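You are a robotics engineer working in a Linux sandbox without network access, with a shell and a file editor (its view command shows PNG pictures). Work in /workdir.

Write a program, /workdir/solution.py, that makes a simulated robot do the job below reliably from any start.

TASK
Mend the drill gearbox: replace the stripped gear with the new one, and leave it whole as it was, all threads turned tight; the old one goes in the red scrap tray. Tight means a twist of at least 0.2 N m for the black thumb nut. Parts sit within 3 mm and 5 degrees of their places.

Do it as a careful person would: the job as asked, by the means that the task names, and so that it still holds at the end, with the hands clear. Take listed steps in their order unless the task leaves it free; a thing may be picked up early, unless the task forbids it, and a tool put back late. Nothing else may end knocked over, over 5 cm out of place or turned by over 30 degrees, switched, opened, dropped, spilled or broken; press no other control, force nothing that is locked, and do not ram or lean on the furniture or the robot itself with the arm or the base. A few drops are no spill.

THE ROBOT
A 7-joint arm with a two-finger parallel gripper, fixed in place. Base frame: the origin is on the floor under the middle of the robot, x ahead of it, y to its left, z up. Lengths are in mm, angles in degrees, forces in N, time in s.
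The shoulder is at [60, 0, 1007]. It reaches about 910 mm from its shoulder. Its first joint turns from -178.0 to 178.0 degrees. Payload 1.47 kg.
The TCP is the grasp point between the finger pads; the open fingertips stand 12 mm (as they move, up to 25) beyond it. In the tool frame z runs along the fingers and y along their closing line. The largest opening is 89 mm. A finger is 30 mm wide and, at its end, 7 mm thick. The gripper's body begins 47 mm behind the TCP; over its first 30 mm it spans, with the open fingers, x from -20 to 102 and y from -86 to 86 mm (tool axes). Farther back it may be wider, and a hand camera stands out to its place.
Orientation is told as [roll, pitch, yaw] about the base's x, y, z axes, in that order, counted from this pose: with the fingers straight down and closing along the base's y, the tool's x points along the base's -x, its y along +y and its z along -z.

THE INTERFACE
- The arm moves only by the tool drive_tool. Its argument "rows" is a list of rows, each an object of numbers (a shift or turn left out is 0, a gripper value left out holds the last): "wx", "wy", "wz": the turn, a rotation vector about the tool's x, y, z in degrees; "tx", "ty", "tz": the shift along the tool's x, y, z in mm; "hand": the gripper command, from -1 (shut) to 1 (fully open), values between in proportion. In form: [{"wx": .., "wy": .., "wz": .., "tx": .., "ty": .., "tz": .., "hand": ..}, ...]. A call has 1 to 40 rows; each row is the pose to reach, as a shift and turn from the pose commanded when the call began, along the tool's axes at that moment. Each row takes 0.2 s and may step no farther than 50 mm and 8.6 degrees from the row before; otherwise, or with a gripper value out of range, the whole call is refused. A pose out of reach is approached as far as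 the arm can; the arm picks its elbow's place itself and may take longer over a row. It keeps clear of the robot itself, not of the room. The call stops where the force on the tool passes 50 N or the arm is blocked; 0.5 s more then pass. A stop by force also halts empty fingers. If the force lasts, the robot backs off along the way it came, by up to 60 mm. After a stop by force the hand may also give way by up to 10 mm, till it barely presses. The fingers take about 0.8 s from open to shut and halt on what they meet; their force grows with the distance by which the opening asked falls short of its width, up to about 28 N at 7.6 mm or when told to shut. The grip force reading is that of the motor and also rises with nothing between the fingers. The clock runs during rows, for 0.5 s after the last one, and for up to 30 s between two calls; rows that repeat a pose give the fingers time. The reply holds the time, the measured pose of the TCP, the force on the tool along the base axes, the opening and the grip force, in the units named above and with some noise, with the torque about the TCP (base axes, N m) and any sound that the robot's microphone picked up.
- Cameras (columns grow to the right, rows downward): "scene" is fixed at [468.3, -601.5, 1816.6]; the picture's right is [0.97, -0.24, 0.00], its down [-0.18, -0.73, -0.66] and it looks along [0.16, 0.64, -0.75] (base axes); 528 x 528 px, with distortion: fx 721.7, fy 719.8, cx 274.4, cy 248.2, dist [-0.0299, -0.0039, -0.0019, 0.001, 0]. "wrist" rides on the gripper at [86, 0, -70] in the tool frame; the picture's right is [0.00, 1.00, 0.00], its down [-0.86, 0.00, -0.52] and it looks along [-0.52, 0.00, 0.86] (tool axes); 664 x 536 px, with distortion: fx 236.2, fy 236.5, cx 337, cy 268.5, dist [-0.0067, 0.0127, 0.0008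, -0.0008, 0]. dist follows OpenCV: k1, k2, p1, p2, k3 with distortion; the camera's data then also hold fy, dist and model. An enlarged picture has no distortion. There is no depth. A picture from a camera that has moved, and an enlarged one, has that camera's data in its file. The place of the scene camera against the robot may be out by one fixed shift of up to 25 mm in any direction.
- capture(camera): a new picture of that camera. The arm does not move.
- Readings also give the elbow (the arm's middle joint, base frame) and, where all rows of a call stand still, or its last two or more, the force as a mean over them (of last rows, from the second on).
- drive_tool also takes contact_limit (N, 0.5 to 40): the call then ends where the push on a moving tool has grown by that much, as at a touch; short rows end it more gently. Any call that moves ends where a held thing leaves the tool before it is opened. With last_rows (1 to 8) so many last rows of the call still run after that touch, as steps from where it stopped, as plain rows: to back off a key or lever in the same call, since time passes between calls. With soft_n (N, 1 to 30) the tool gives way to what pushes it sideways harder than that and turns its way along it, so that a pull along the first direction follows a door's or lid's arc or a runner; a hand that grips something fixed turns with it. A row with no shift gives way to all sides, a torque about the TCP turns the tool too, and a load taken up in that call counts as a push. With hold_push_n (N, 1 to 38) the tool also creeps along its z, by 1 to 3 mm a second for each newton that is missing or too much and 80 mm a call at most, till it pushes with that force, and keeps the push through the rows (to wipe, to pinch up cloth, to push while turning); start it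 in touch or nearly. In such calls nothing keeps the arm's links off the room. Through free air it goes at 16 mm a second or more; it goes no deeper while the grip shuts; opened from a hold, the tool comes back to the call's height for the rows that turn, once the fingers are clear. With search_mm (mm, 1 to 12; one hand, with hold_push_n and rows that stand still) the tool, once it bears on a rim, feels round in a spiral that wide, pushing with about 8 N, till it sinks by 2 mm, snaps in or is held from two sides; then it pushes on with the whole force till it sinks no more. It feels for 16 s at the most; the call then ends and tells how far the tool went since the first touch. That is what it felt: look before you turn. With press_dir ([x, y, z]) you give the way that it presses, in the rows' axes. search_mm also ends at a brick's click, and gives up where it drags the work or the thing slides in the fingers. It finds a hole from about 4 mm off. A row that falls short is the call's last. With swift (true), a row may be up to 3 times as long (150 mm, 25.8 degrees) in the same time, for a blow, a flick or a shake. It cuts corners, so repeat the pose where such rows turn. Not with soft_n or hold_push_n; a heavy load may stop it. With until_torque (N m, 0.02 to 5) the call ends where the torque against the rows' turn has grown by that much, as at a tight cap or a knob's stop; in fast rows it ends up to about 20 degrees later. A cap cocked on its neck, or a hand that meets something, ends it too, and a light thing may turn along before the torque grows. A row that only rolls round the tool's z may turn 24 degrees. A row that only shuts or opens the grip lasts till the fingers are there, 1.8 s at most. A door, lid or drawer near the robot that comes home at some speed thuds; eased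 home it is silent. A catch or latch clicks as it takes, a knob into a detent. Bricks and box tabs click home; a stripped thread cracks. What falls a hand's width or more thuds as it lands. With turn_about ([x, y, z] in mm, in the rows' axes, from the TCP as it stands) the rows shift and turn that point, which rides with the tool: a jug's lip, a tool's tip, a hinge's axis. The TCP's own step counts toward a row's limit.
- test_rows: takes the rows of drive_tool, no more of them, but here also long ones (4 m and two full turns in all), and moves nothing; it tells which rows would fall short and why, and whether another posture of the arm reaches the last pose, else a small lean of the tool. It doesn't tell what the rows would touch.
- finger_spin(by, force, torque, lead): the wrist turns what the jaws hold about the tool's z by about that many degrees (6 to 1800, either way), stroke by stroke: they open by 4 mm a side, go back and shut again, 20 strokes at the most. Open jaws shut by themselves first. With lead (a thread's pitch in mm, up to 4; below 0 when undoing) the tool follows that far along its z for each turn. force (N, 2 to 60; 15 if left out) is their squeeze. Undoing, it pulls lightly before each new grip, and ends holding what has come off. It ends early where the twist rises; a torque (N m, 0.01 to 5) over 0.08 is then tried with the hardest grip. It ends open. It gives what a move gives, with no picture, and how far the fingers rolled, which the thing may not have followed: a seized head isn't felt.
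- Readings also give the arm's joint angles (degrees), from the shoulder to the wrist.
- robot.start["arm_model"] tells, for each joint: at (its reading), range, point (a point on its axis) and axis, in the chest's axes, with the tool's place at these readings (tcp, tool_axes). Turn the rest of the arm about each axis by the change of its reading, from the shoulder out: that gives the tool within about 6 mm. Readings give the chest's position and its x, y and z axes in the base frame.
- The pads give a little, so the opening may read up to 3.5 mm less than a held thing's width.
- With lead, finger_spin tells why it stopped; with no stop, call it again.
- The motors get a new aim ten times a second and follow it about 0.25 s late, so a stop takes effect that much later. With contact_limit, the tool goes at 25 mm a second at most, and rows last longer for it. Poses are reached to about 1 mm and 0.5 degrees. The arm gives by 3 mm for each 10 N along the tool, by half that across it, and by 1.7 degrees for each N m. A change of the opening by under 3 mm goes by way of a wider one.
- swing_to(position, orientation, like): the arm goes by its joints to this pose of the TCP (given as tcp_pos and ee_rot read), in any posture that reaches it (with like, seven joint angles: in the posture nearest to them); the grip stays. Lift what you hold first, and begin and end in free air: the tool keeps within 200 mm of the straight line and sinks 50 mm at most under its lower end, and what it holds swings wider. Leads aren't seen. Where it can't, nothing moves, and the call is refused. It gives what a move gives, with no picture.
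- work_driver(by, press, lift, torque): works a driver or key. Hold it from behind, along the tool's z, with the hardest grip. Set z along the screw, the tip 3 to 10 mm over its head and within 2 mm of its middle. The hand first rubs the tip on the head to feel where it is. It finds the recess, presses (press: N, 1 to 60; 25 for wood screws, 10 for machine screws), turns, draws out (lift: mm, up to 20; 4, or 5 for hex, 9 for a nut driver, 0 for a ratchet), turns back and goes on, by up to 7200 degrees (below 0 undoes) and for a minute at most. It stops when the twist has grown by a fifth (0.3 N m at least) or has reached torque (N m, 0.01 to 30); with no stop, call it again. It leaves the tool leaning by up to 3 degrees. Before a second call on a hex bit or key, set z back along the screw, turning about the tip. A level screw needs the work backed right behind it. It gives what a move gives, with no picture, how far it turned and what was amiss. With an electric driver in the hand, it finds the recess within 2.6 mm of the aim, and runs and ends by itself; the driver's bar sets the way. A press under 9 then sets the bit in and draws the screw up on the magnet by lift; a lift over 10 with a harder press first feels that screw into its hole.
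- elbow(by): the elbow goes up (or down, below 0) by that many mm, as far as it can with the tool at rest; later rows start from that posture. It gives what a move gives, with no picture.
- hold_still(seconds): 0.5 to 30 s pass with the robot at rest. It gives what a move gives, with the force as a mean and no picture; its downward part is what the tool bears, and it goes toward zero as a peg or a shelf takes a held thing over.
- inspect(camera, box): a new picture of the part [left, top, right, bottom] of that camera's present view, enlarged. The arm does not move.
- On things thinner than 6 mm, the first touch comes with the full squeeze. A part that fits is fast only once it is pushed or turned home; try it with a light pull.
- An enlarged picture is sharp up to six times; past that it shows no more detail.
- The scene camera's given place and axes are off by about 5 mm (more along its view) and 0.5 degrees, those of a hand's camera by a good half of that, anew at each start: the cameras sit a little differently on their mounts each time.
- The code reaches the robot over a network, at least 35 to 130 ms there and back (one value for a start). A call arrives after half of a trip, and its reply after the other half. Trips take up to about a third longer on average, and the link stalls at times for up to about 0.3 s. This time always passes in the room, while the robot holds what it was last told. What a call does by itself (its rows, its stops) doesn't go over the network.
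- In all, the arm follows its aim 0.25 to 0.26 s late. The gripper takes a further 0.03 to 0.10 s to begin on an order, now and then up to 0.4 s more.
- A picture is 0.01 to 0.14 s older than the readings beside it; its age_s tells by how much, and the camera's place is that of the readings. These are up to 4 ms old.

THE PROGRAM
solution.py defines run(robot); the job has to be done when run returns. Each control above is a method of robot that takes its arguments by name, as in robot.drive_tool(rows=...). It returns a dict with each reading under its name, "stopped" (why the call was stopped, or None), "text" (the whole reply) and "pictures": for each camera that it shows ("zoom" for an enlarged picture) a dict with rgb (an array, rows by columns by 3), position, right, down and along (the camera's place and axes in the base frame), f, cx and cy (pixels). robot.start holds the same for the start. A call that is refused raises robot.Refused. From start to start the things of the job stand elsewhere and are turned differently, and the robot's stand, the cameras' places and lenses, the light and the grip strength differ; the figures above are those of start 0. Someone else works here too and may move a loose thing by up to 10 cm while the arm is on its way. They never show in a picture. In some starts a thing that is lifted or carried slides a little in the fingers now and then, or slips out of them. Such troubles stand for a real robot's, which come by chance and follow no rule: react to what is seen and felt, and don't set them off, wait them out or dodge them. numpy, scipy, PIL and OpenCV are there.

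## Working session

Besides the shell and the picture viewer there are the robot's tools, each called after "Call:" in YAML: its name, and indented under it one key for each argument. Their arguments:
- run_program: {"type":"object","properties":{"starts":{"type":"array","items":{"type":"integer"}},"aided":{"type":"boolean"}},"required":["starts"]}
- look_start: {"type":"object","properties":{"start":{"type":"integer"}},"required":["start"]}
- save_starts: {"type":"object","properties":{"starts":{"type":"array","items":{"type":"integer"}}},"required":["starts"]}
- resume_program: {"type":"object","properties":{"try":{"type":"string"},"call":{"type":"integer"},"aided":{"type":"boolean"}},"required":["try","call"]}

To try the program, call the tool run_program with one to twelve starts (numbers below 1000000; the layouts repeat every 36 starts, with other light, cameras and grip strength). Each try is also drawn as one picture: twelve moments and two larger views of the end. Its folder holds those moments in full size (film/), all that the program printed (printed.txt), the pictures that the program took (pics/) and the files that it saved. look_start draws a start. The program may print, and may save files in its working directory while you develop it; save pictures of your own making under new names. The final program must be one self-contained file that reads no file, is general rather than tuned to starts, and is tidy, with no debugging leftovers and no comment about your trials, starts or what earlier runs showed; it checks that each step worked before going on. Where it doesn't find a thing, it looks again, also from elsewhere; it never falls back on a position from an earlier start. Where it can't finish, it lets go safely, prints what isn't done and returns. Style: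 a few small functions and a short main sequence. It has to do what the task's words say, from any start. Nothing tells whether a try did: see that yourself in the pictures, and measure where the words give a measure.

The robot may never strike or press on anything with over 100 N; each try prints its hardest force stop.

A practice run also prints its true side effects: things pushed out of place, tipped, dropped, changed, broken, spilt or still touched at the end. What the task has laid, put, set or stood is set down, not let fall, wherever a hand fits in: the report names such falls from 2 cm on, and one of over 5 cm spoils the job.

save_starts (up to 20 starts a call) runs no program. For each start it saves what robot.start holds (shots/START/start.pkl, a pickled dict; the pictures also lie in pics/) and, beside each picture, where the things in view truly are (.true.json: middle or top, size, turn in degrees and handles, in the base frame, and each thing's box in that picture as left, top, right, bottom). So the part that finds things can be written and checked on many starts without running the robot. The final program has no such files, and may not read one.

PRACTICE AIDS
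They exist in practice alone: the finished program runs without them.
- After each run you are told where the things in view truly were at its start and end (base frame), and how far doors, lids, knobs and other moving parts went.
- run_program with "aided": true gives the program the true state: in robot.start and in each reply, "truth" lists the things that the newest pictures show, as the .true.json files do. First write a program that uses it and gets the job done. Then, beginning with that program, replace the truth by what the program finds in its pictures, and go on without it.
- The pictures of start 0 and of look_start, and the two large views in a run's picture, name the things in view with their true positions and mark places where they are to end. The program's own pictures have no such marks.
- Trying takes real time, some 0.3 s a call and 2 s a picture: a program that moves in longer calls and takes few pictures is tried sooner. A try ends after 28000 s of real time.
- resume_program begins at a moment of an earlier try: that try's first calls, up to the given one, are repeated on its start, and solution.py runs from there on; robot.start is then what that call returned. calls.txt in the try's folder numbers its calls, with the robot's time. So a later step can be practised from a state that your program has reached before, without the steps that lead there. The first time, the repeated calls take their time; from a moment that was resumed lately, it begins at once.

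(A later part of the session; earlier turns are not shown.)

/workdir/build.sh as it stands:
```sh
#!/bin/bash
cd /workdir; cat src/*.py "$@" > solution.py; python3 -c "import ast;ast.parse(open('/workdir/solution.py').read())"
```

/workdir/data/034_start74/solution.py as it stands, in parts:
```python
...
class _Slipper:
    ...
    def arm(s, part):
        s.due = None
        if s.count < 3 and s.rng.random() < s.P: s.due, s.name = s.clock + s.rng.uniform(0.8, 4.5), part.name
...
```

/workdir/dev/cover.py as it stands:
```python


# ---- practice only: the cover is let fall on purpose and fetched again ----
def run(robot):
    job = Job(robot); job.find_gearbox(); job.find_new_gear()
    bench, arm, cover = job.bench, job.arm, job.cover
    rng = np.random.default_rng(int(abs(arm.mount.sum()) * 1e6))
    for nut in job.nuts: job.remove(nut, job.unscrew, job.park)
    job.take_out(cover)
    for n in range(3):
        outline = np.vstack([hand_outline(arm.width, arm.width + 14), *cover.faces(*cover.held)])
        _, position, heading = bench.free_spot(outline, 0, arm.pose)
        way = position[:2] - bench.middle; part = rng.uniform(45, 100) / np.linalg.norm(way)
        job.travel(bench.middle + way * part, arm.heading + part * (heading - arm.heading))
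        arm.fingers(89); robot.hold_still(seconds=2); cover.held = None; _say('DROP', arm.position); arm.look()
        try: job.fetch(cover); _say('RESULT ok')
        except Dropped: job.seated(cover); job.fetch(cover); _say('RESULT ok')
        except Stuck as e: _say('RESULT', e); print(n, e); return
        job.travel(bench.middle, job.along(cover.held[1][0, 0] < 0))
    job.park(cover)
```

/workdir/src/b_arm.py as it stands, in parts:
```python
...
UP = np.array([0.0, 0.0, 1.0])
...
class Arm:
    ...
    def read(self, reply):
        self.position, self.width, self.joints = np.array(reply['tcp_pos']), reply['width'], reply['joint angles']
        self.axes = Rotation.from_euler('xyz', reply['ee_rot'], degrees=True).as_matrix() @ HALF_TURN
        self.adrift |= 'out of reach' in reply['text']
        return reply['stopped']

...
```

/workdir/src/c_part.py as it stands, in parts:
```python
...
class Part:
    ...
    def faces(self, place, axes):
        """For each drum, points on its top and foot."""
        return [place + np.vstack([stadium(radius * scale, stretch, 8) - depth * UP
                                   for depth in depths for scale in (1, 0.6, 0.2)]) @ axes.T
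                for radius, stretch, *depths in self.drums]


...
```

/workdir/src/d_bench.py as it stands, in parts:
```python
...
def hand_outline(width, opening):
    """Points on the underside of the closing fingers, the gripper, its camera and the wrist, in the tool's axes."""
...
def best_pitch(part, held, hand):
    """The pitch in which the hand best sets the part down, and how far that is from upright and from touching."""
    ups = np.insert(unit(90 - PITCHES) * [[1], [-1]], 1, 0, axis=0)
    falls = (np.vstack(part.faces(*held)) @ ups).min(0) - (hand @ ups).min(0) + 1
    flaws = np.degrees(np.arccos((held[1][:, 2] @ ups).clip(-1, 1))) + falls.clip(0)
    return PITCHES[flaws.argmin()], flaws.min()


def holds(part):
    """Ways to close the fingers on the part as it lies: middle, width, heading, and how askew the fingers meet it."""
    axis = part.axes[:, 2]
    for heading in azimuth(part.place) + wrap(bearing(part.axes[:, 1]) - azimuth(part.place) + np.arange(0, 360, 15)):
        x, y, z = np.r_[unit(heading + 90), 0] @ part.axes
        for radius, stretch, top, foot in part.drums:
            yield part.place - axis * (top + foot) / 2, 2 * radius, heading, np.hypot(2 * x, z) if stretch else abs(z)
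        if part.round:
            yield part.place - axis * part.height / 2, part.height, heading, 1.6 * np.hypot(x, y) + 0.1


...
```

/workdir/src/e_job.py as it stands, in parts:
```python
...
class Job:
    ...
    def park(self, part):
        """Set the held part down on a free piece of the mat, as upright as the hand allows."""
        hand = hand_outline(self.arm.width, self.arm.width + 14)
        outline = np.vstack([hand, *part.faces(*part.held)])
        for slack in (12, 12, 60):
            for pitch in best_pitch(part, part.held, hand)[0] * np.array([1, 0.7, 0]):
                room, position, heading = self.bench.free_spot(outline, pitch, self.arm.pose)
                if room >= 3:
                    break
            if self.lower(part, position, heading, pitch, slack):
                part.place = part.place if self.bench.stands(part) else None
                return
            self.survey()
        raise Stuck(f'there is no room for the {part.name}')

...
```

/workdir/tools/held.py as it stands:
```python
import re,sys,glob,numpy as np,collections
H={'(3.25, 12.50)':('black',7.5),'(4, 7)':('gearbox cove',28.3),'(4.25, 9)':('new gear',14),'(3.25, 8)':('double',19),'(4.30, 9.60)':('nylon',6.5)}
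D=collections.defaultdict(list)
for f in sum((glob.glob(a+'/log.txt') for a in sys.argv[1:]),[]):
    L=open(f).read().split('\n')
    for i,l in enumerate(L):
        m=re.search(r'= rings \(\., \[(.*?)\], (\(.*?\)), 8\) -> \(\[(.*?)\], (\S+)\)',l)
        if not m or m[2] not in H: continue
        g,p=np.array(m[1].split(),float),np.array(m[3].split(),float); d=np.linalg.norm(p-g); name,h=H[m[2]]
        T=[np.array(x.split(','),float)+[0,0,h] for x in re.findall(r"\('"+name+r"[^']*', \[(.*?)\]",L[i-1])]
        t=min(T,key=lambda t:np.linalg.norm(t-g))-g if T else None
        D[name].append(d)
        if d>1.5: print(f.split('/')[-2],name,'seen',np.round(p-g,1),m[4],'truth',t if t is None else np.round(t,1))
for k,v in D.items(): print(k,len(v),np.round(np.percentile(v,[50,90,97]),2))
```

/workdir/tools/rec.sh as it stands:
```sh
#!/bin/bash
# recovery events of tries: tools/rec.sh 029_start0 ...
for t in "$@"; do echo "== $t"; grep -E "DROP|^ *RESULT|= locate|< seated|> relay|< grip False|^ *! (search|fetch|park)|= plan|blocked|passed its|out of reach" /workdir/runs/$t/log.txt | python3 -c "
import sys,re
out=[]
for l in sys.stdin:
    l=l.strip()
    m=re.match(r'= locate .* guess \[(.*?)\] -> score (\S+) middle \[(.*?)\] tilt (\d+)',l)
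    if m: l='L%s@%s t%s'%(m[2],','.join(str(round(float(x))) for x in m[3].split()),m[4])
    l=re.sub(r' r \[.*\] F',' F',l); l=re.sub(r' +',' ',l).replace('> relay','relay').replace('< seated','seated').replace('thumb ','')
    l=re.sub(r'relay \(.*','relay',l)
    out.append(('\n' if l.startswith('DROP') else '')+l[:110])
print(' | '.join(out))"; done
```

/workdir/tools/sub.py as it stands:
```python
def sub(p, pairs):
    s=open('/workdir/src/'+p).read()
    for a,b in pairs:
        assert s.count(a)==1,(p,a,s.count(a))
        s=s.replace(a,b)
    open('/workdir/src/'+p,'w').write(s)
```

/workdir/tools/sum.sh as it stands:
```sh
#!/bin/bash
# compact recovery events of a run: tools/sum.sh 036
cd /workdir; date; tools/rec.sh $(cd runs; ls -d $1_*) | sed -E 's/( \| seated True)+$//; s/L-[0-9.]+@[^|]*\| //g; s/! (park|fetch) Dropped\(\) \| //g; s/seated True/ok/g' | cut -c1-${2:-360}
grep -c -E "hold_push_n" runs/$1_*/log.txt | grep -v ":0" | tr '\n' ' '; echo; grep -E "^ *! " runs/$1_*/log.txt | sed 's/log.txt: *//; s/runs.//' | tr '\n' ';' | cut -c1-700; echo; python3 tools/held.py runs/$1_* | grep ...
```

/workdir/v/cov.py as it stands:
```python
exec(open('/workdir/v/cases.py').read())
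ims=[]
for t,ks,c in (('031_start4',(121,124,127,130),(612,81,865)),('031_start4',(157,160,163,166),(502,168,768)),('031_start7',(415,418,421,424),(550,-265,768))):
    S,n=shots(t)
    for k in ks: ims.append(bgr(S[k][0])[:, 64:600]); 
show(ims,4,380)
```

```bash
cd /workdir && sed -n 334,353p runs/047_start264/log.txt | cut -c1-260; echo; grep -n -A1 "best_pose (., \[\[" runs/047_start26[37]/log.txt | grep -- '->' | cut -c1-160 | tail -30
```

```text
  > pick (., cover) 
    > seat_heading (., cover) 
    < seat_heading 89.66
    = best_pose (., [[729.28  99.63 776.08]], [  73.2 -106.8], 0, <(816, 3)>, [[0.49]
 [5.89]]) -> (-3, [729.28  99.63 776.08], 73.20)
    #263 drive 6  t 595.5 p [729.4, 98.9, 951.4] r [0.0, 0.0, 88.1] F [-0.5, 0.0, -0.8] Tz 0.02 w 37.5 q [-8, 98] 
    #264 drive 12  t 598.5 p [729.2, 98.8, 950.0] r [0.1, 0.1, 174.2] F [0.6, 0.5, -0.2] Tz -0.04 w 37.5 q [5, 16] 
    #265 drive 11  t 601.2 p [729.0, 100.3, 950.6] r [0.1, 0.0, -106.6] F [0.7, -0.8, -0.1] Tz -0.01 w 37.5 q [17, -60] 
    #266 drive 1  t 602.6 p [729.1, 100.2, 950.8] r [0.2, 0.0, -106.6] F [0.6, 1.2, -0.3] Tz 0.01 w 88.7 q [17, -60] 
    > see (., cover, [729.28  99.63 796.08], 12) 
      #268 inspect [('new gear', [723.0, -45.0, 754.0], 170.0, 0), ('double gear', [615.0, 113.0, 837.0], -90.0, 0), ('nylon bush', [615.0, 146.0, 852.0], -90.0, 0), ('gearbox cove', [729.0, 100.0, 768.0], 73.0, 0), ('black thumb ', [538.0, 256.0, 747.0], -92.
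      = rings (., [729.28  99.63 796.08], (4, 7), 12) -> ([729.61  99.72 796.08], 0.84)
    < see [729.61  99.72 796.08]
    > seat_heading (., cover) 
    < seat_heading 89.66
    = best_pose (., [[729.61  99.72 776.08]], [  73.2 -106.8], 0, <(816, 3)>, [[0.49]
 [5.89]]) -> (-3, [729.61  99.72 776.08], 73.20)
  < pick False
  > relay (., cover) 
    #269 drive 2  t 605.8 p [728.5, 100.7, 1024.8] r [2.8, 1.3, -106.6] F [-0.3, 0.8, -0.5] Tz -0.01 w 88.7 q [17, -61] 

runs/047_start263/log.txt-229- [7.78]]) -> (-3, [557.71  79.81 776.12], 10.96)
runs/047_start263/log.txt-239- [7.78]]) -> (-3, [558.83  76.73 776.12], 10.96)
runs/047_start263/log.txt-266- [2.08]]) -> (-3, [668.12 -75.22 776.12], -20.34)
runs/047_start263/log.txt-277- [2.08]]) -> (-3, [667.94 -75.57 776.12], -20.34)
runs/047_start263/log.txt-304- [0.73]]) -> (-3, [667.71 -63.66 776.12], 114.56)
runs/047_start263/log.txt-315- [0.73]]) -> (-3, [668.11 -63.86 776.12], 114.56)
runs/047_start263/log.txt-342- [1.18]]) -> (12, [667.64 -75.1  776.12], 129.46)
runs/047_start263/log.txt-354- [1.18]]) -> (12, [667.58 -74.71 776.12], 129.46)
runs/047_start267/log.txt-224- [6.83]]) -> (-3, [ 674.3  -127.06  776.31], 42.69)
runs/047_start267/log.txt-235- [6.83]]) -> (-3, [ 675.45 -126.78  776.31], 42.69)
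runs/047_start267/log.txt-262- [6.87]]) -> (24, [601.54 -80.18 776.31], 41.29)
runs/047_start267/log.txt-273- [6.87]]) -> (24, [601.57 -80.1  776.31], 41.29)
```

```bash
cd /workdir && python3 - <<'EOF'
exec(open('/workdir/tools/sub.py').read())
sub('e_job.py',[('''        hand = hand_outline(self.arm.width, self.arm.width + 14)
        outline = np.vstack([hand, *part.faces(*part.held)])
        for slack in (12, 12, 60):
            for pitch in best_pitch(part, part.held, hand)[0] * np.array([1, 0.7, 0]):
''','''        hand = hand_outline(self.arm.width, self.arm.width + 14)
        best, flaw = best_pitch(part, part.held, hand)
        outline = np.vstack([hand, *part.faces(*part.held)])
        if flaw < 15 and not part.round:
            outline = np.vstack([outline, next_grip(part)])
        for slack in (12, 12, 60):
            for pitch in best * np.array([1, 0.7, 0]):
''')])
sub('d_bench.py',[('''def holds(part):
''','''def next_grip(part):
    """The outline of a hand that takes the part by its top, in the frame of the tool that holds it now."""
    place, axes = part.held
    side = np.sign(axes[0, 0])
    return place + (hand_outline(part.width, part.opening) * [side, -side, -1] + UP * part.grip) @ axes.T


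def holds(part):
''')])
EOF
sed -i 's/side = np.sign(axes\[0, 0\])/side = 1 if axes[0, 0] > 0 else -1/' src/d_bench.py
./build.sh dev/cover.py dev/dbg.py && echo ok; cat tools/cov.py
```

```text
ok
import sys,re,glob
for d in sorted(glob.glob(f'/workdir/runs/{sys.argv[1]}_*')):
    L=open(d+'/log.txt').read().split('\n'); out=[]; want=False; on=False; last=''
    for i,l in enumerate(L):
        t=re.search(r"\('gearbox cove', \[(.*?)\], (\S+), (\w+)\)",l)
        if t: last=f"({t[1].replace('.0','').replace(' ','')} t{t[3]})"
        if l.strip().startswith('DROP'): out.append('\n  DROP h%d'%(float(re.findall(r'[-\d.]+',l)[2])-776)); on=True; want=True
        if not on: continue
        if t and want: out.append(last); want=False
        if '> search' in l: want=len(out)>2 and not out[-2].startswith('\n')
        m=re.search(r'= locate .* score (\S+) middle \[(.*?)\] tilt (\d+)',l)
        if m and float(m[1])>0.1: out.append('L%s t%s'%(m[1],m[3]))
        m=re.search(r'> grip \(\., cover, .*\], ([\d.]+)(, [\d.]+)?\)',l)
        if m and m[2]: out.append('g'+m[1])
        if '< grip False' in l: out.append('MISS')
        m=re.search(r'> lower \(.*\], ([-\d.]+), ([-\d.]+)',l)
        if m: out.append('p'+m[2].split('.')[0])
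        if 'RESULT' in l: out.append(l.strip()[7:22])
    print(d[-8:],' '.join(out))
```

Call:
run_program:
  starts: [263,264,267]
  aided: true

```text
start 263: the program ran to its end; ended at 451 s after 214 calls; force stops 0; side effects: gb cover on the floor; gb cover was dropped, not set down; picture: runs/048_start263/film.png
truly, at the start (base frame, mm): new gear middle [588.0, -2.0, 754.0], turned -150.0 degrees; gearbox cover middle [565.0, 230.0, 858.0], turned -90.0 degrees; black thumb nut middle [565.0, 291.0, 875.0], turned -90.0 degrees; black thumb nut middle [565.0, 169.0, 875.0], turned -90.0 degrees; scrap top [465.0, 50.0, 744.0], turned -87.0 degrees
truly, at the end (base frame, mm): new gear middle [588.0, -2.0, 754.0], turned -150.0 degrees; double gear middle [565.0, 212.0, 837.0], turned -90.0 degrees; nylon bush middle [565.0, 246.0, 852.0], turned -90.0 degrees; black thumb nut middle [486.0, 356.0, 747.0], turned -94.0 degrees; black thumb nut middle [643.0, 42.0, 747.0], turned -30.0 degrees; stripped gear middle [565.0, 246.0, 832.0], turned -90.0 degrees; scrap top [465.0, 50.0, 744.0], turned -87.0 degrees; red scrap tray middle [465.0, 50.0, 752.0], turned -87.0 degrees; gearbox leaflet middle [839.0, 146.0, 873.0], turned -80.0 degrees; dry cell middle [580.0, -105.0, 765.0], turned -90.0 degrees; dry cell middle [490.0, -110.0, 765.0], turned -65.0 degrees; lamp handle middle [630.0, -190.0, 794.0], turned -78.0 degrees
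1 the cover was not found

start 264: the program ran to its end; ended at 1088 s after 429 calls; force stops 0; side effects: gb cover was dropped, not set down; picture: runs/048_start264/film.png
truly, at the start (base frame, mm): new gear middle [722.0, -45.0, 754.0], turned 170.0 degrees; gearbox cover middle [615.0, 130.0, 858.0], turned -90.0 degrees; black thumb nut middle [615.0, 191.0, 875.0], turned -90.0 degrees; black thumb nut middle [615.0, 69.0, 875.0], turned -90.0 degrees; scrap top [515.0, -50.0, 744.0], turned -87.0 degrees; dry cell middle [540.0, -210.0, 765.0], turned -65.0 degrees; red scrap tray middle [515.0, -50.0, 752.0], turned -87.0 degrees; lamp head middle [525.0, -300.0, 758.0], turned 90.0 degrees; dry cell middle [630.0, -205.0, 765.0], turned -90.0 degrees; lamp handle middle [680.0, -290.0, 794.0], turned -78.0 degrees; reflector middle [495.0, -390.0, 748.0], turned 90.0 degrees
truly, at the end (base frame, mm): new gear middle [715.0, -57.0, 754.0], turned 170.0 degrees; double gear middle [615.0, 112.0, 837.0], turned -93.0 degrees; nylon bush middle [615.0, 146.0, 852.0], turned -90.0 degrees; gearbox cover middle [807.0, 208.0, 768.0], turned 94.0 degrees; black thumb nut middle [538.0, 257.0, 747.0], turned -92.0 degrees; black thumb nut middle [634.0, -44.0, 747.0], turned -83.0 degrees; stripped gear middle [615.0, 146.0, 832.0], turned -90.0 degrees; scrap top [515.0, -50.0, 744.0], turned -87.0 degrees; gearbox leaflet middle [946.0, 151.0, 873.0], turned -92.0 degrees; red scrap tray middle [515.0, -50.0, 752.0], turned -87.0 degrees
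EXC Dropped() call 429

start 267: the program ran to its end; ended at 638 s after 299 calls; force stops 0; side effects: gb cover on the floor; gb cover was dropped, not set down; picture: runs/048_start267/film.png
truly, at the start (base frame, mm): new gear middle [589.0, 14.0, 754.0], turned 64.0 degrees; gearbox cover middle [715.0, 130.0, 858.0], turned -90.0 degrees; black thumb nut middle [715.0, 191.0, 875.0], turned -90.0 degrees; black thumb nut middle [715.0, 69.0, 875.0], turned -90.0 degrees; scrap top [832.0, -28.0, 744.0], turned -74.0 degrees
truly, at the end (base frame, mm): new gear middle [589.0, 14.0, 754.0], turned 64.0 degrees; double gear middle [715.0, 112.0, 837.0], turned -90.0 degrees; nylon bush middle [715.0, 146.0, 852.0], turned -90.0 degrees; gearbox cover middle [-102.0, 302.0, 35.0], turned 8.0 degrees; black thumb nut middle [637.0, 257.0, 747.0], turned -95.0 degrees; black thumb nut middle [669.0, -55.0, 747.0], turned 86.0 degrees; stripped gear middle [715.0, 146.0, 832.0], turned -90.0 degrees; scrap top [837.0, -26.0, 744.0], turned -76.0 degrees; red scrap tray middle [837.0, -26.0, 752.0], turned -76.0 degrees; gearbox leaflet middle [1015.0, 156.0, 873.0], turned -89.0 degrees; dry cell middle [730.0, -205.0, 765.0], turned -90.0 degrees; dry cell middle [640.0, -210.0, 765.0], turned -65.0 degrees; lamp handle middle [780.0, -290.0, 794.0], turned -78.0 degrees; lamp head middle [625.0, -300.0, 758.0], turned 90.0 degrees
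2 the cover was not found
```

```bash
cd /workdir; python3 tools/cov.py 048; tail -45 runs/048_start264/log.txt | cut -c1-220
```

```text
start263 
  DROP h173 (689,70,768 t0) L0.43 t2 ok 
  DROP h175 (270,-404,35 t90) the cover was n
start264 
  DROP h173 (737,26,769 t143) L0.28 t143 g70 MISS (723,5,769 t143) L0.28 t143 g70 p-45 (787,154,768 t180) L0.30 t177 g70 p45 (681,5,774 t10) L0.44 t16 g22 p15 ok 
  DROP h173 (720,216,769 t143) L0.25 t144 g70 p45 (797,171,769 t143) L0.24 t146 g70 b.fetch(cover); Dropped: job.se
start267 
  DROP h174 (653,-71,768 t0) L0.43 t12 ok 
  DROP h173 (640,136,774 t12) L0.44 t20 g22 p-5 (609,-119,768 t0) L0.45 t2 ok 
  DROP h174 (-102,302,35 t90) the cover was n
    self.park(part)
    ~~~~~~~~~^^^^^^
  File "solution.py", line 1244, in g
    r = f(*a, **k)
  File "solution.py", line 955, in park
    if self.lower(part, position, heading, pitch, slack):
       ~~~~~~~~~~^^^^^^^^^^^^^^^^^^^^^^^^^^^^^^^^^^^^^^^
  File "solution.py", line 1244, in g
    r = f(*a, **k)
  File "solution.py", line 932, in lower
    arm.move(np.r_[position[:2], min(arm.aim[2], self.bench.z + TRAVEL + 50)], heading, pitch)
    ~~~~~~~~^^^^^^^^^^^^^^^^^^^^^^^^^^^^^^^^^^^^^^^^^^^^^^^^^^^^^^^^^^^^^^^^^^^^^^^^^^^^^^^^^^
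  File "solution.py", line 266, in move
    self.check_grip(lost)
    ~~~~~~~~~~~~~~~^^^^^^
  File "solution.py", line 274, in check_grip
    raise Dropped
<run_path>.Dropped

During handling of the above exception, another exception occurred:

Traceback (most recent call last):
  File "solution.py", line 1287, in run
    try: _run(_Proxy(robot))
         ~~~~^^^^^^^^^^^^^^^
  File "solution.py", line 1221, in run
    except Dropped: job.seated(cover); job.fetch(cover); _say('RESULT ok')
                                       ~~~~~~~~~^^^^^^^
  File "solution.py", line 1244, in g
    r = f(*a, **k)
  File "solution.py", line 1009, in fetch
    self.relay(part)
    ~~~~~~~~~~^^^^^^
  File "solution.py", line 1244, in g
    r = f(*a, **k)
  File "solution.py", line 998, in relay
    arm.move(np.r_[arm.aim[:2], self.bench.z + TRAVEL + 50], step=25)
    ~~~~~~~~^^^^^^^^^^^^^^^^^^^^^^^^^^^^^^^^^^^^^^^^^^^^^^^^^^^^^^^^^
  File "solution.py", line 266, in move
    self.check_grip(lost)
    ~~~~~~~~~~~~~~~^^^^^^
  File "solution.py", line 274, in check_grip
    raise Dropped
<run_path>.Dropped
```

```bash
cd /workdir && cp -r src src_v5 && ./build.sh dev/dbg.py
```

```text
(no output)
```

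Call:
run_program:
  starts: [56,57,58,59,60,61,62,63,64,65,66,67]
  aided: true

```text
start 56: the program ran to its end; ended at 979 s after 516 calls; force stops 0; side effects: none; picture: runs/049_start56/film.png
truly, at the start (base frame, mm): new gear middle [530.0, -444.0, 754.0], turned -113.0 degrees; gearbox cover middle [580.0, -365.0, 858.0], turned -180.0 degrees; black thumb nut middle [641.0, -365.0, 875.0], turned -180.0 degrees; black thumb nut middle [519.0, -365.0, 875.0], turned -180.0 degrees; scrap top [402.0, -336.0, 744.0], turned 23.0 degrees; dry cell middle [240.0, -290.0, 765.0], turned -155.0 degrees; red scrap tray middle [402.0, -336.0, 752.0], turned 23.0 degrees
truly, at the end (base frame, mm): gearbox cover middle [581.0, -366.0, 858.0], turned 180.0 degrees; black thumb nut middle [641.0, -365.0, 875.0], turned 131.0 degrees; black thumb nut middle [519.0, -365.0, 875.0], turned 80.0 degrees; stripped gear middle [400.0, -335.0, 758.0], turned 135.0 degrees; scrap top [402.0, -336.0, 744.0], turned 23.0 degrees; red scrap tray middle [402.0, -336.0, 752.0], turned 23.0 degrees; gearbox leaflet middle [579.0, -603.0, 873.0], turned 177.0 degrees; dry cell middle [240.0, -290.0, 765.0], turned -155.0 degrees

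start 57: the program ran to its end; ended at 858 s after 457 calls; force stops 0; side effects: none; picture: runs/049_start57/film.png
truly, at the start (base frame, mm): new gear middle [390.0, -524.0, 754.0], turned 141.0 degrees; gearbox cover middle [491.0, -378.0, 858.0], turned -135.0 degrees; black thumb nut middle [535.0, -335.0, 875.0], turned -135.0 degrees; black thumb nut middle [448.0, -421.0, 875.0], turned -135.0 degrees; scrap top [293.0, -435.0, 744.0], turned -132.0 degrees; red scrap tray middle [293.0, -435.0, 752.0], turned -132.0 degrees
truly, at the end (base frame, mm): gearbox cover middle [492.0, -378.0, 858.0], turned -135.0 degrees; black thumb nut middle [535.0, -335.0, 875.0], turned 101.0 degrees; black thumb nut middle [448.0, -421.0, 875.0], turned 123.0 degrees; stripped gear middle [294.0, -431.0, 758.0], turned 96.0 degrees; scrap top [294.0, -435.0, 744.0], turned -132.0 degrees; red scrap tray middle [294.0, -435.0, 752.0], turned -132.0 degrees; gearbox leaflet middle [665.0, -527.0, 873.0], turned -131.0 degrees; dry cell middle [198.0, -566.0, 765.0], turned -110.0 degrees

start 58: the program ran to its end; ended at 862 s after 447 calls; force stops 0; side effects: none; picture: runs/049_start58/film.png
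truly, at the start (base frame, mm): new gear middle [233.0, 462.0, 754.0], turned 154.0 degrees; gearbox cover middle [308.0, 562.0, 858.0], turned -45.0 degrees; black thumb nut middle [264.0, 605.0, 875.0], turned -45.0 degrees; black thumb nut middle [351.0, 519.0, 875.0], turned -45.0 degrees; scrap top [364.0, 364.0, 744.0], turned -42.0 degrees; red scrap tray middle [364.0, 364.0, 752.0], turned -42.0 degrees; dry cell middle [495.0, 269.0, 765.0], turned -20.0 degrees; dry cell middle [555.0, 336.0, 765.0], turned -45.0 degrees
truly, at the end (base frame, mm): gearbox cover middle [308.0, 562.0, 858.0], turned -45.0 degrees; black thumb nut middle [264.0, 605.0, 875.0], turned -70.0 degrees; black thumb nut middle [351.0, 519.0, 875.0], turned -51.0 degrees; stripped gear middle [364.0, 363.0, 758.0], turned -130.0 degrees; scrap top [364.0, 364.0, 744.0], turned -42.0 degrees; red scrap tray middle [364.0, 364.0, 752.0], turned -42.0 degrees; dry cell middle [495.0, 269.0, 765.0], turned -20.0 degrees

start 59: the program ran to its end; ended at 684 s after 384 calls; force stops 0; side effects: none; picture: runs/049_start59/film.png
truly, at the start (base frame, mm): new gear middle [289.0, 595.0, 754.0], turned -86.0 degrees; gearbox cover middle [202.0, 527.0, 858.0], turned -45.0 degrees; black thumb nut middle [158.0, 570.0, 875.0], turned -45.0 degrees; black thumb nut middle [245.0, 484.0, 875.0], turned -45.0 degrees; scrap top [378.0, 389.0, 744.0], turned 166.0 degrees
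truly, at the end (base frame, mm): gearbox cover middle [202.0, 528.0, 858.0], turned -45.0 degrees; black thumb nut middle [158.0, 570.0, 875.0], turned -56.0 degrees; black thumb nut middle [245.0, 484.0, 875.0], turned -123.0 degrees; stripped gear middle [376.0, 388.0, 758.0], turned -128.0 degrees; scrap top [378.0, 389.0, 744.0], turned 166.0 degrees; red scrap tray middle [378.0, 389.0, 752.0], turned 166.0 degrees; dry cell middle [389.0, 233.0, 765.0], turned -20.0 degrees

start 60: the program ran to its end; ended at 1119 s after 587 calls; force stops 0; side effects: none; picture: runs/049_start60/film.png
truly, at the start (base frame, mm): new gear middle [681.0, -5.0, 754.0], turned -145.0 degrees; gearbox cover middle [565.0, 130.0, 858.0], turned -90.0 degrees; black thumb nut middle [565.0, 191.0, 875.0], turned -90.0 degrees; black thumb nut middle [565.0, 69.0, 875.0], turned -90.0 degrees; scrap top [465.0, -50.0, 744.0], turned -87.0 degrees; blue tray middle [520.0, 580.0, 760.0], turned -90.0 degrees
truly, at the end (base frame, mm): gearbox cover middle [566.0, 131.0, 858.0], turned -90.0 degrees; black thumb nut middle [565.0, 191.0, 875.0], turned 138.0 degrees; black thumb nut middle [565.0, 69.0, 875.0], turned 99.0 degrees; stripped gear middle [463.0, -47.0, 758.0], turned 172.0 degrees; scrap top [465.0, -50.0, 744.0], turned -87.0 degrees; red scrap tray middle [465.0, -50.0, 752.0], turned -87.0 degrees; dry cell middle [490.0, -210.0, 765.0], turned -65.0 degrees

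start 61: the program ran to its end; ended at 712 s after 375 calls; force stops 0; side effects: none; picture: runs/049_start61/film.png
truly, at the start (base frame, mm): new gear middle [529.0, 156.0, 754.0], turned -77.0 degrees; gearbox cover middle [665.0, 130.0, 858.0], turned -90.0 degrees; black thumb nut middle [665.0, 191.0, 875.0], turned -90.0 degrees; black thumb nut middle [665.0, 69.0, 875.0], turned -90.0 degrees; scrap top [565.0, -50.0, 744.0], turned -87.0 degrees
truly, at the end (base frame, mm): gearbox cover middle [665.0, 130.0, 858.0], turned -90.0 degrees; black thumb nut middle [665.0, 191.0, 875.0], turned -107.0 degrees; black thumb nut middle [665.0, 69.0, 875.0], turned 163.0 degrees; stripped gear middle [563.0, -50.0, 758.0], turned 174.0 degrees; scrap top [565.0, -50.0, 744.0], turned -87.0 degrees; red scrap tray middle [565.0, -50.0, 752.0], turned -87.0 degrees; gearbox leaflet middle [924.0, 117.0, 873.0], turned -87.0 degrees; dry cell middle [590.0, -210.0, 765.0], turned -65.0 degrees

start 62: the program ran to its end; ended at 677 s after 374 calls; force stops 0; side effects: none; picture: runs/049_start62/film.png
truly, at the start (base frame, mm): new gear middle [683.0, -72.0, 754.0], turned -62.0 degrees; gearbox cover middle [665.0, 180.0, 858.0], turned -90.0 degrees; black thumb nut middle [665.0, 241.0, 875.0], turned -90.0 degrees; black thumb nut middle [665.0, 119.0, 875.0], turned -90.0 degrees; scrap top [565.0, 0.0, 744.0], turned -87.0 degrees; red scrap tray middle [565.0, 0.0, 752.0], turned -87.0 degrees
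truly, at the end (base frame, mm): gearbox cover middle [665.0, 180.0, 858.0], turned -90.0 degrees; black thumb nut middle [665.0, 241.0, 875.0], turned -84.0 degrees; black thumb nut middle [665.0, 119.0, 875.0], turned 78.0 degrees; stripped gear middle [561.0, 1.0, 758.0], turned 179.0 degrees; scrap top [565.0, 0.0, 744.0], turned -87.0 degrees; red scrap tray middle [565.0, 0.0, 752.0], turned -87.0 degrees; dry cell middle [590.0, -160.0, 765.0], turned -65.0 degrees

start 63: the program ran to its end; ended at 690 s after 374 calls; force stops 0; side effects: none; picture: runs/049_start63/film.png
truly, at the start (base frame, mm): new gear middle [547.0, 95.0, 754.0], turned -179.0 degrees; gearbox cover middle [665.0, 230.0, 858.0], turned -90.0 degrees; black thumb nut middle [665.0, 291.0, 875.0], turned -90.0 degrees; black thumb nut middle [665.0, 169.0, 875.0], turned -90.0 degrees; scrap top [725.0, 56.0, 744.0], turned -147.0 degrees
truly, at the end (base frame, mm): gearbox cover middle [666.0, 230.0, 858.0], turned -90.0 degrees; black thumb nut middle [665.0, 291.0, 875.0], turned -84.0 degrees; black thumb nut middle [665.0, 169.0, 875.0], turned -150.0 degrees; stripped gear middle [722.0, 56.0, 758.0], turned -176.0 degrees; scrap top [725.0, 56.0, 744.0], turned -147.0 degrees; red scrap tray middle [725.0, 56.0, 752.0], turned -147.0 degrees; gearbox leaflet middle [928.0, 192.0, 873.0], turned -87.0 degrees; dry cell middle [590.0, -110.0, 765.0], turned -65.0 degrees

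start 64: the program ran to its end; ended at 796 s after 429 calls; force stops 0; side effects: none; picture: runs/049_start64/film.png
truly, at the start (base frame, mm): new gear middle [451.0, 466.0, 754.0], turned 110.0 degrees; gearbox cover middle [484.0, 315.0, 858.0], turned -45.0 degrees; black thumb nut middle [441.0, 358.0, 875.0], turned -45.0 degrees; black thumb nut middle [528.0, 272.0, 875.0], turned -45.0 degrees; scrap top [664.0, 206.0, 744.0], turned -53.0 degrees; dry cell middle [672.0, 21.0, 765.0], turned -20.0 degrees
truly, at the end (base frame, mm): gearbox cover middle [484.0, 315.0, 858.0], turned -46.0 degrees; black thumb nut middle [441.0, 358.0, 875.0], turned -15.0 degrees; black thumb nut middle [528.0, 272.0, 875.0], turned -146.0 degrees; stripped gear middle [660.0, 208.0, 758.0], turned 19.0 degrees; scrap top [664.0, 206.0, 744.0], turned -53.0 degrees; red scrap tray middle [664.0, 206.0, 752.0], turned -53.0 degrees; gearbox leaflet middle [686.0, 489.0, 873.0], turned -46.0 degrees; dry cell middle [672.0, 21.0, 765.0], turned -20.0 degrees

start 65: the program ran to its end; ended at 891 s after 450 calls; force stops 0; side effects: none; picture: runs/049_start65/film.png
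truly, at the start (base frame, mm): new gear middle [799.0, 74.0, 754.0], turned 7.0 degrees; gearbox cover middle [665.0, 230.0, 858.0], turned -90.0 degrees; black thumb nut middle [665.0, 291.0, 875.0], turned -90.0 degrees; black thumb nut middle [665.0, 169.0, 875.0], turned -90.0 degrees; scrap top [565.0, 50.0, 744.0], turned -87.0 degrees; red scrap tray middle [565.0, 50.0, 752.0], turned -87.0 degrees; dry cell middle [590.0, -110.0, 765.0], turned -65.0 degrees; dry cell middle [680.0, -105.0, 765.0], turned -90.0 degrees; lamp head middle [575.0, -200.0, 758.0], turned 90.0 degrees
truly, at the end (base frame, mm): gearbox cover middle [666.0, 229.0, 858.0], turned -90.0 degrees; black thumb nut middle [665.0, 291.0, 875.0], turned -115.0 degrees; black thumb nut middle [665.0, 169.0, 875.0], turned -128.0 degrees; stripped gear middle [561.0, 50.0, 758.0], turned -175.0 degrees; scrap top [565.0, 50.0, 744.0], turned -87.0 degrees; red scrap tray middle [565.0, 50.0, 752.0], turned -87.0 degrees; dry cell middle [590.0, -110.0, 765.0], turned -65.0 degrees

start 66: the program ran to its end; ended at 706 s after 376 calls; force stops 0; side effects: none; picture: runs/049_start66/film.png
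truly, at the start (base frame, mm): new gear middle [557.0, 8.0, 754.0], turned 49.0 degrees; gearbox cover middle [615.0, 180.0, 858.0], turned -90.0 degrees; black thumb nut middle [615.0, 241.0, 875.0], turned -90.0 degrees; black thumb nut middle [615.0, 119.0, 875.0], turned -90.0 degrees; scrap top [732.0, 118.0, 744.0], turned 165.0 degrees; dry cell middle [540.0, -160.0, 765.0], turned -65.0 degrees; dry cell middle [630.0, -155.0, 765.0], turned -90.0 degrees
truly, at the end (base frame, mm): gearbox cover middle [616.0, 179.0, 858.0], turned -90.0 degrees; black thumb nut middle [615.0, 241.0, 875.0], turned -113.0 degrees; black thumb nut middle [615.0, 119.0, 875.0], turned -178.0 degrees; stripped gear middle [729.0, 120.0, 758.0], turned -170.0 degrees; scrap top [732.0, 118.0, 744.0], turned 165.0 degrees; red scrap tray middle [732.0, 118.0, 752.0], turned 165.0 degrees; dry cell middle [540.0, -160.0, 765.0], turned -65.0 degrees

start 67: the program ran to its end; ended at 1276 s after 661 calls; force stops 0; side effects: none; picture: runs/049_start67/film.png
truly, at the start (base frame, mm): new gear middle [503.0, 119.0, 754.0], turned 101.0 degrees; gearbox cover middle [615.0, 130.0, 858.0], turned -90.0 degrees; black thumb nut middle [615.0, 191.0, 875.0], turned -90.0 degrees; black thumb nut middle [615.0, 69.0, 875.0], turned -90.0 degrees; scrap top [593.0, -85.0, 744.0], turned 21.0 degrees; dry cell middle [540.0, -210.0, 765.0], turned -65.0 degrees; lamp head middle [525.0, -300.0, 758.0], turned 90.0 degrees; dry cell middle [630.0, -205.0, 765.0], turned -90.0 degrees; red scrap tray middle [593.0, -85.0, 752.0], turned 21.0 degrees; reflector middle [495.0, -390.0, 748.0], turned 90.0 degrees; lamp handle middle [680.0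, -290.0, 794.0], turned -78.0 degrees
truly, at the end (base frame, mm): gearbox cover middle [615.0, 130.0, 858.0], turned -90.0 degrees; black thumb nut middle [615.0, 191.0, 875.0], turned -87.0 degrees; black thumb nut middle [615.0, 69.0, 875.0], turned 69.0 degrees; stripped gear middle [590.0, -84.0, 758.0], turned 170.0 degrees; scrap top [593.0, -85.0, 744.0], turned 21.0 degrees; red scrap tray middle [593.0, -85.0, 752.0], turned 21.0 degrees; gearbox leaflet middle [849.0, 41.0, 873.0], turned -88.0 degrees; dry cell middle [540.0, -210.0, 765.0], turned -65.0 degrees
```

```bash
cd /workdir && tools/sum.sh 049 300
```

```text
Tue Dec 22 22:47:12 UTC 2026
== 049_start56
L0.79@529,-444,752 t3 | relay | seated False | L0.78@524,-443,752 t4 | relay | L0.76@349,-233,753 t3 | ok | ok | relay | ok | L0.42@561,-251,767 t4
== 049_start57
L0.78@390,-524,754 t2 | ok | ok | L0.31@343,-295,759 t3 | L-0.10@512,-369,834 t29
== 049_start58
L0.77@234,462,754 t2 | ok | ok | ok | ok | < grip False | L0.44@469,549,748 t10 | L0.09@310,558,874 t3 | L-0.05@298,578,875 t87
== 049_start59
L0.77@288,594,754 t2
== 049_start60
L0.76@681,-5,753 t2 | seated False | L0.47@588,-41,752 t91 | L0.10@569,140,871 t151 | L0.19@567,199,868 t42 | relay | L0.49@644,-59,747 t21 | L0.08@568,140,871 t155 | L0.19@566,199,868 t41 | relay | ok | ok | < grip False | L0.91@630,-3,746 t1
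== 049_start61
L0.77@528,156,754 t2
== 049_start62
L0.74@682,-72,754 t0
== 049_start63
L0.75@547,94,753 t3
== 049_start64
L0.77@451,466,754 t1
== 049_start65
L0.78@799,74,754 t1 | relay | ok | ok | ok | seated False | L0.32@724,-17,765 t156 | L0.41@726,-19,769 t7
== 049_start66
L0.74@557,8,752 t1
== 049_start67
L0.74@503,118,753 t2 | seated False | L0.31@737,-16,759 t91 | relay | L0.42@695,4,756 t121 | relay | L0.33@707,-65,758 t1 | ok | ok | seated False | L0.86@548,164,746 t2 | relay
runs/049_start58/log.txt:1 runs/049_start59/log.txt:1 runs/049_start60/log.txt:1 runs/049_start64/log.txt:3 runs/049_start65/log.txt:1 runs/049_start67/log.txt:1 
049_start56/! relay Dropped();049_start56/! fetch Dropped();049_start57/! take_out Dropped();049_start59/! take_out Dropped();049_start60/! lower Dropped();049_start60/! park Dropped();049_start65/! insert Dropped();049_start67/! lower Dropped();049_start67/! park Dropped();049_start67/! insert Dropped();
```

```bash
cd /workdir && ls runs/045_start29 | head; wc -l runs/045_start29/calls.txt; tail -75 runs/045_start29/calls.txt | cut -c1-200
```

```text
calls.txt
film
film.png
pics
printed.txt
solution.py
395 runs/045_start29/calls.txt
321 561.2 s drive_tool
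322 564.5 s drive_tool
323 567.9 s drive_tool
324 570.9 s drive_tool
325 573.9 s drive_tool
326 576.9 s drive_tool
327 580.0 s drive_tool
328 583.5 s drive_tool
329 586.5 s drive_tool
330 589.5 s drive_tool
331 592.7 s drive_tool
332 595.8 s drive_tool
333 599.0 s drive_tool
334 602.0 s drive_tool
335 604.0 s drive_tool
336 605.6 s drive_tool
337 614.3 s finger_spin
338 626.5 s finger_spin
339 627.8 s drive_tool
340 629.1 s drive_tool
341 632.2 s drive_tool
342 635.2 s drive_tool
343 636.0 s swing_to
344 636.9 s drive_tool
345 638.0 s hold_still
346 638.1 s inspect
347 640.2 s drive_tool
348 641.0 s drive_tool
349 642.1 s hold_still
350 642.2 s inspect
351 643.2 s drive_tool
352 645.3 s drive_tool
353 646.5 s hold_still
354 646.6 s inspect
355 647.6 s drive_tool
356 649.1 s drive_tool
357 650.3 s drive_tool
358 653.3 s drive_tool
359 654.5 s drive_tool
360 655.7 s drive_tool
361 656.8 s hold_still
362 656.9 s inspect
363 657.7 s drive_tool
364 659.7 s drive_tool
365 660.8 s drive_tool
366 661.6 s drive_tool
367 664.8 s drive_tool
368 668.0 s drive_tool
369 671.2 s drive_tool
370 674.3 s drive_tool
371 677.5 s drive_tool
372 680.7 s drive_tool
373 684.5 s drive_tool
374 687.5 s drive_tool
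375 691.9 s drive_tool
376 695.1 s drive_tool
377 699.5 s drive_tool
378 703.0 s drive_tool
379 706.6 s drive_tool
380 709.6 s drive_tool
381 713.6 s drive_tool
382 716.6 s drive_tool
383 719.8 s drive_tool
384 721.0 s drive_tool
385 729.4 s finger_spin
386 743.0 s finger_spin
387 744.0 s drive_tool
388 745.2 s drive_tool
389 748.5 s drive_tool
390 751.5 s drive_tool
391 752.3 s swing_to
392 753.1 s drive_tool
393 754.2 s hold_still
394 754.4 s inspect
395 756.1 s drive_tool
```

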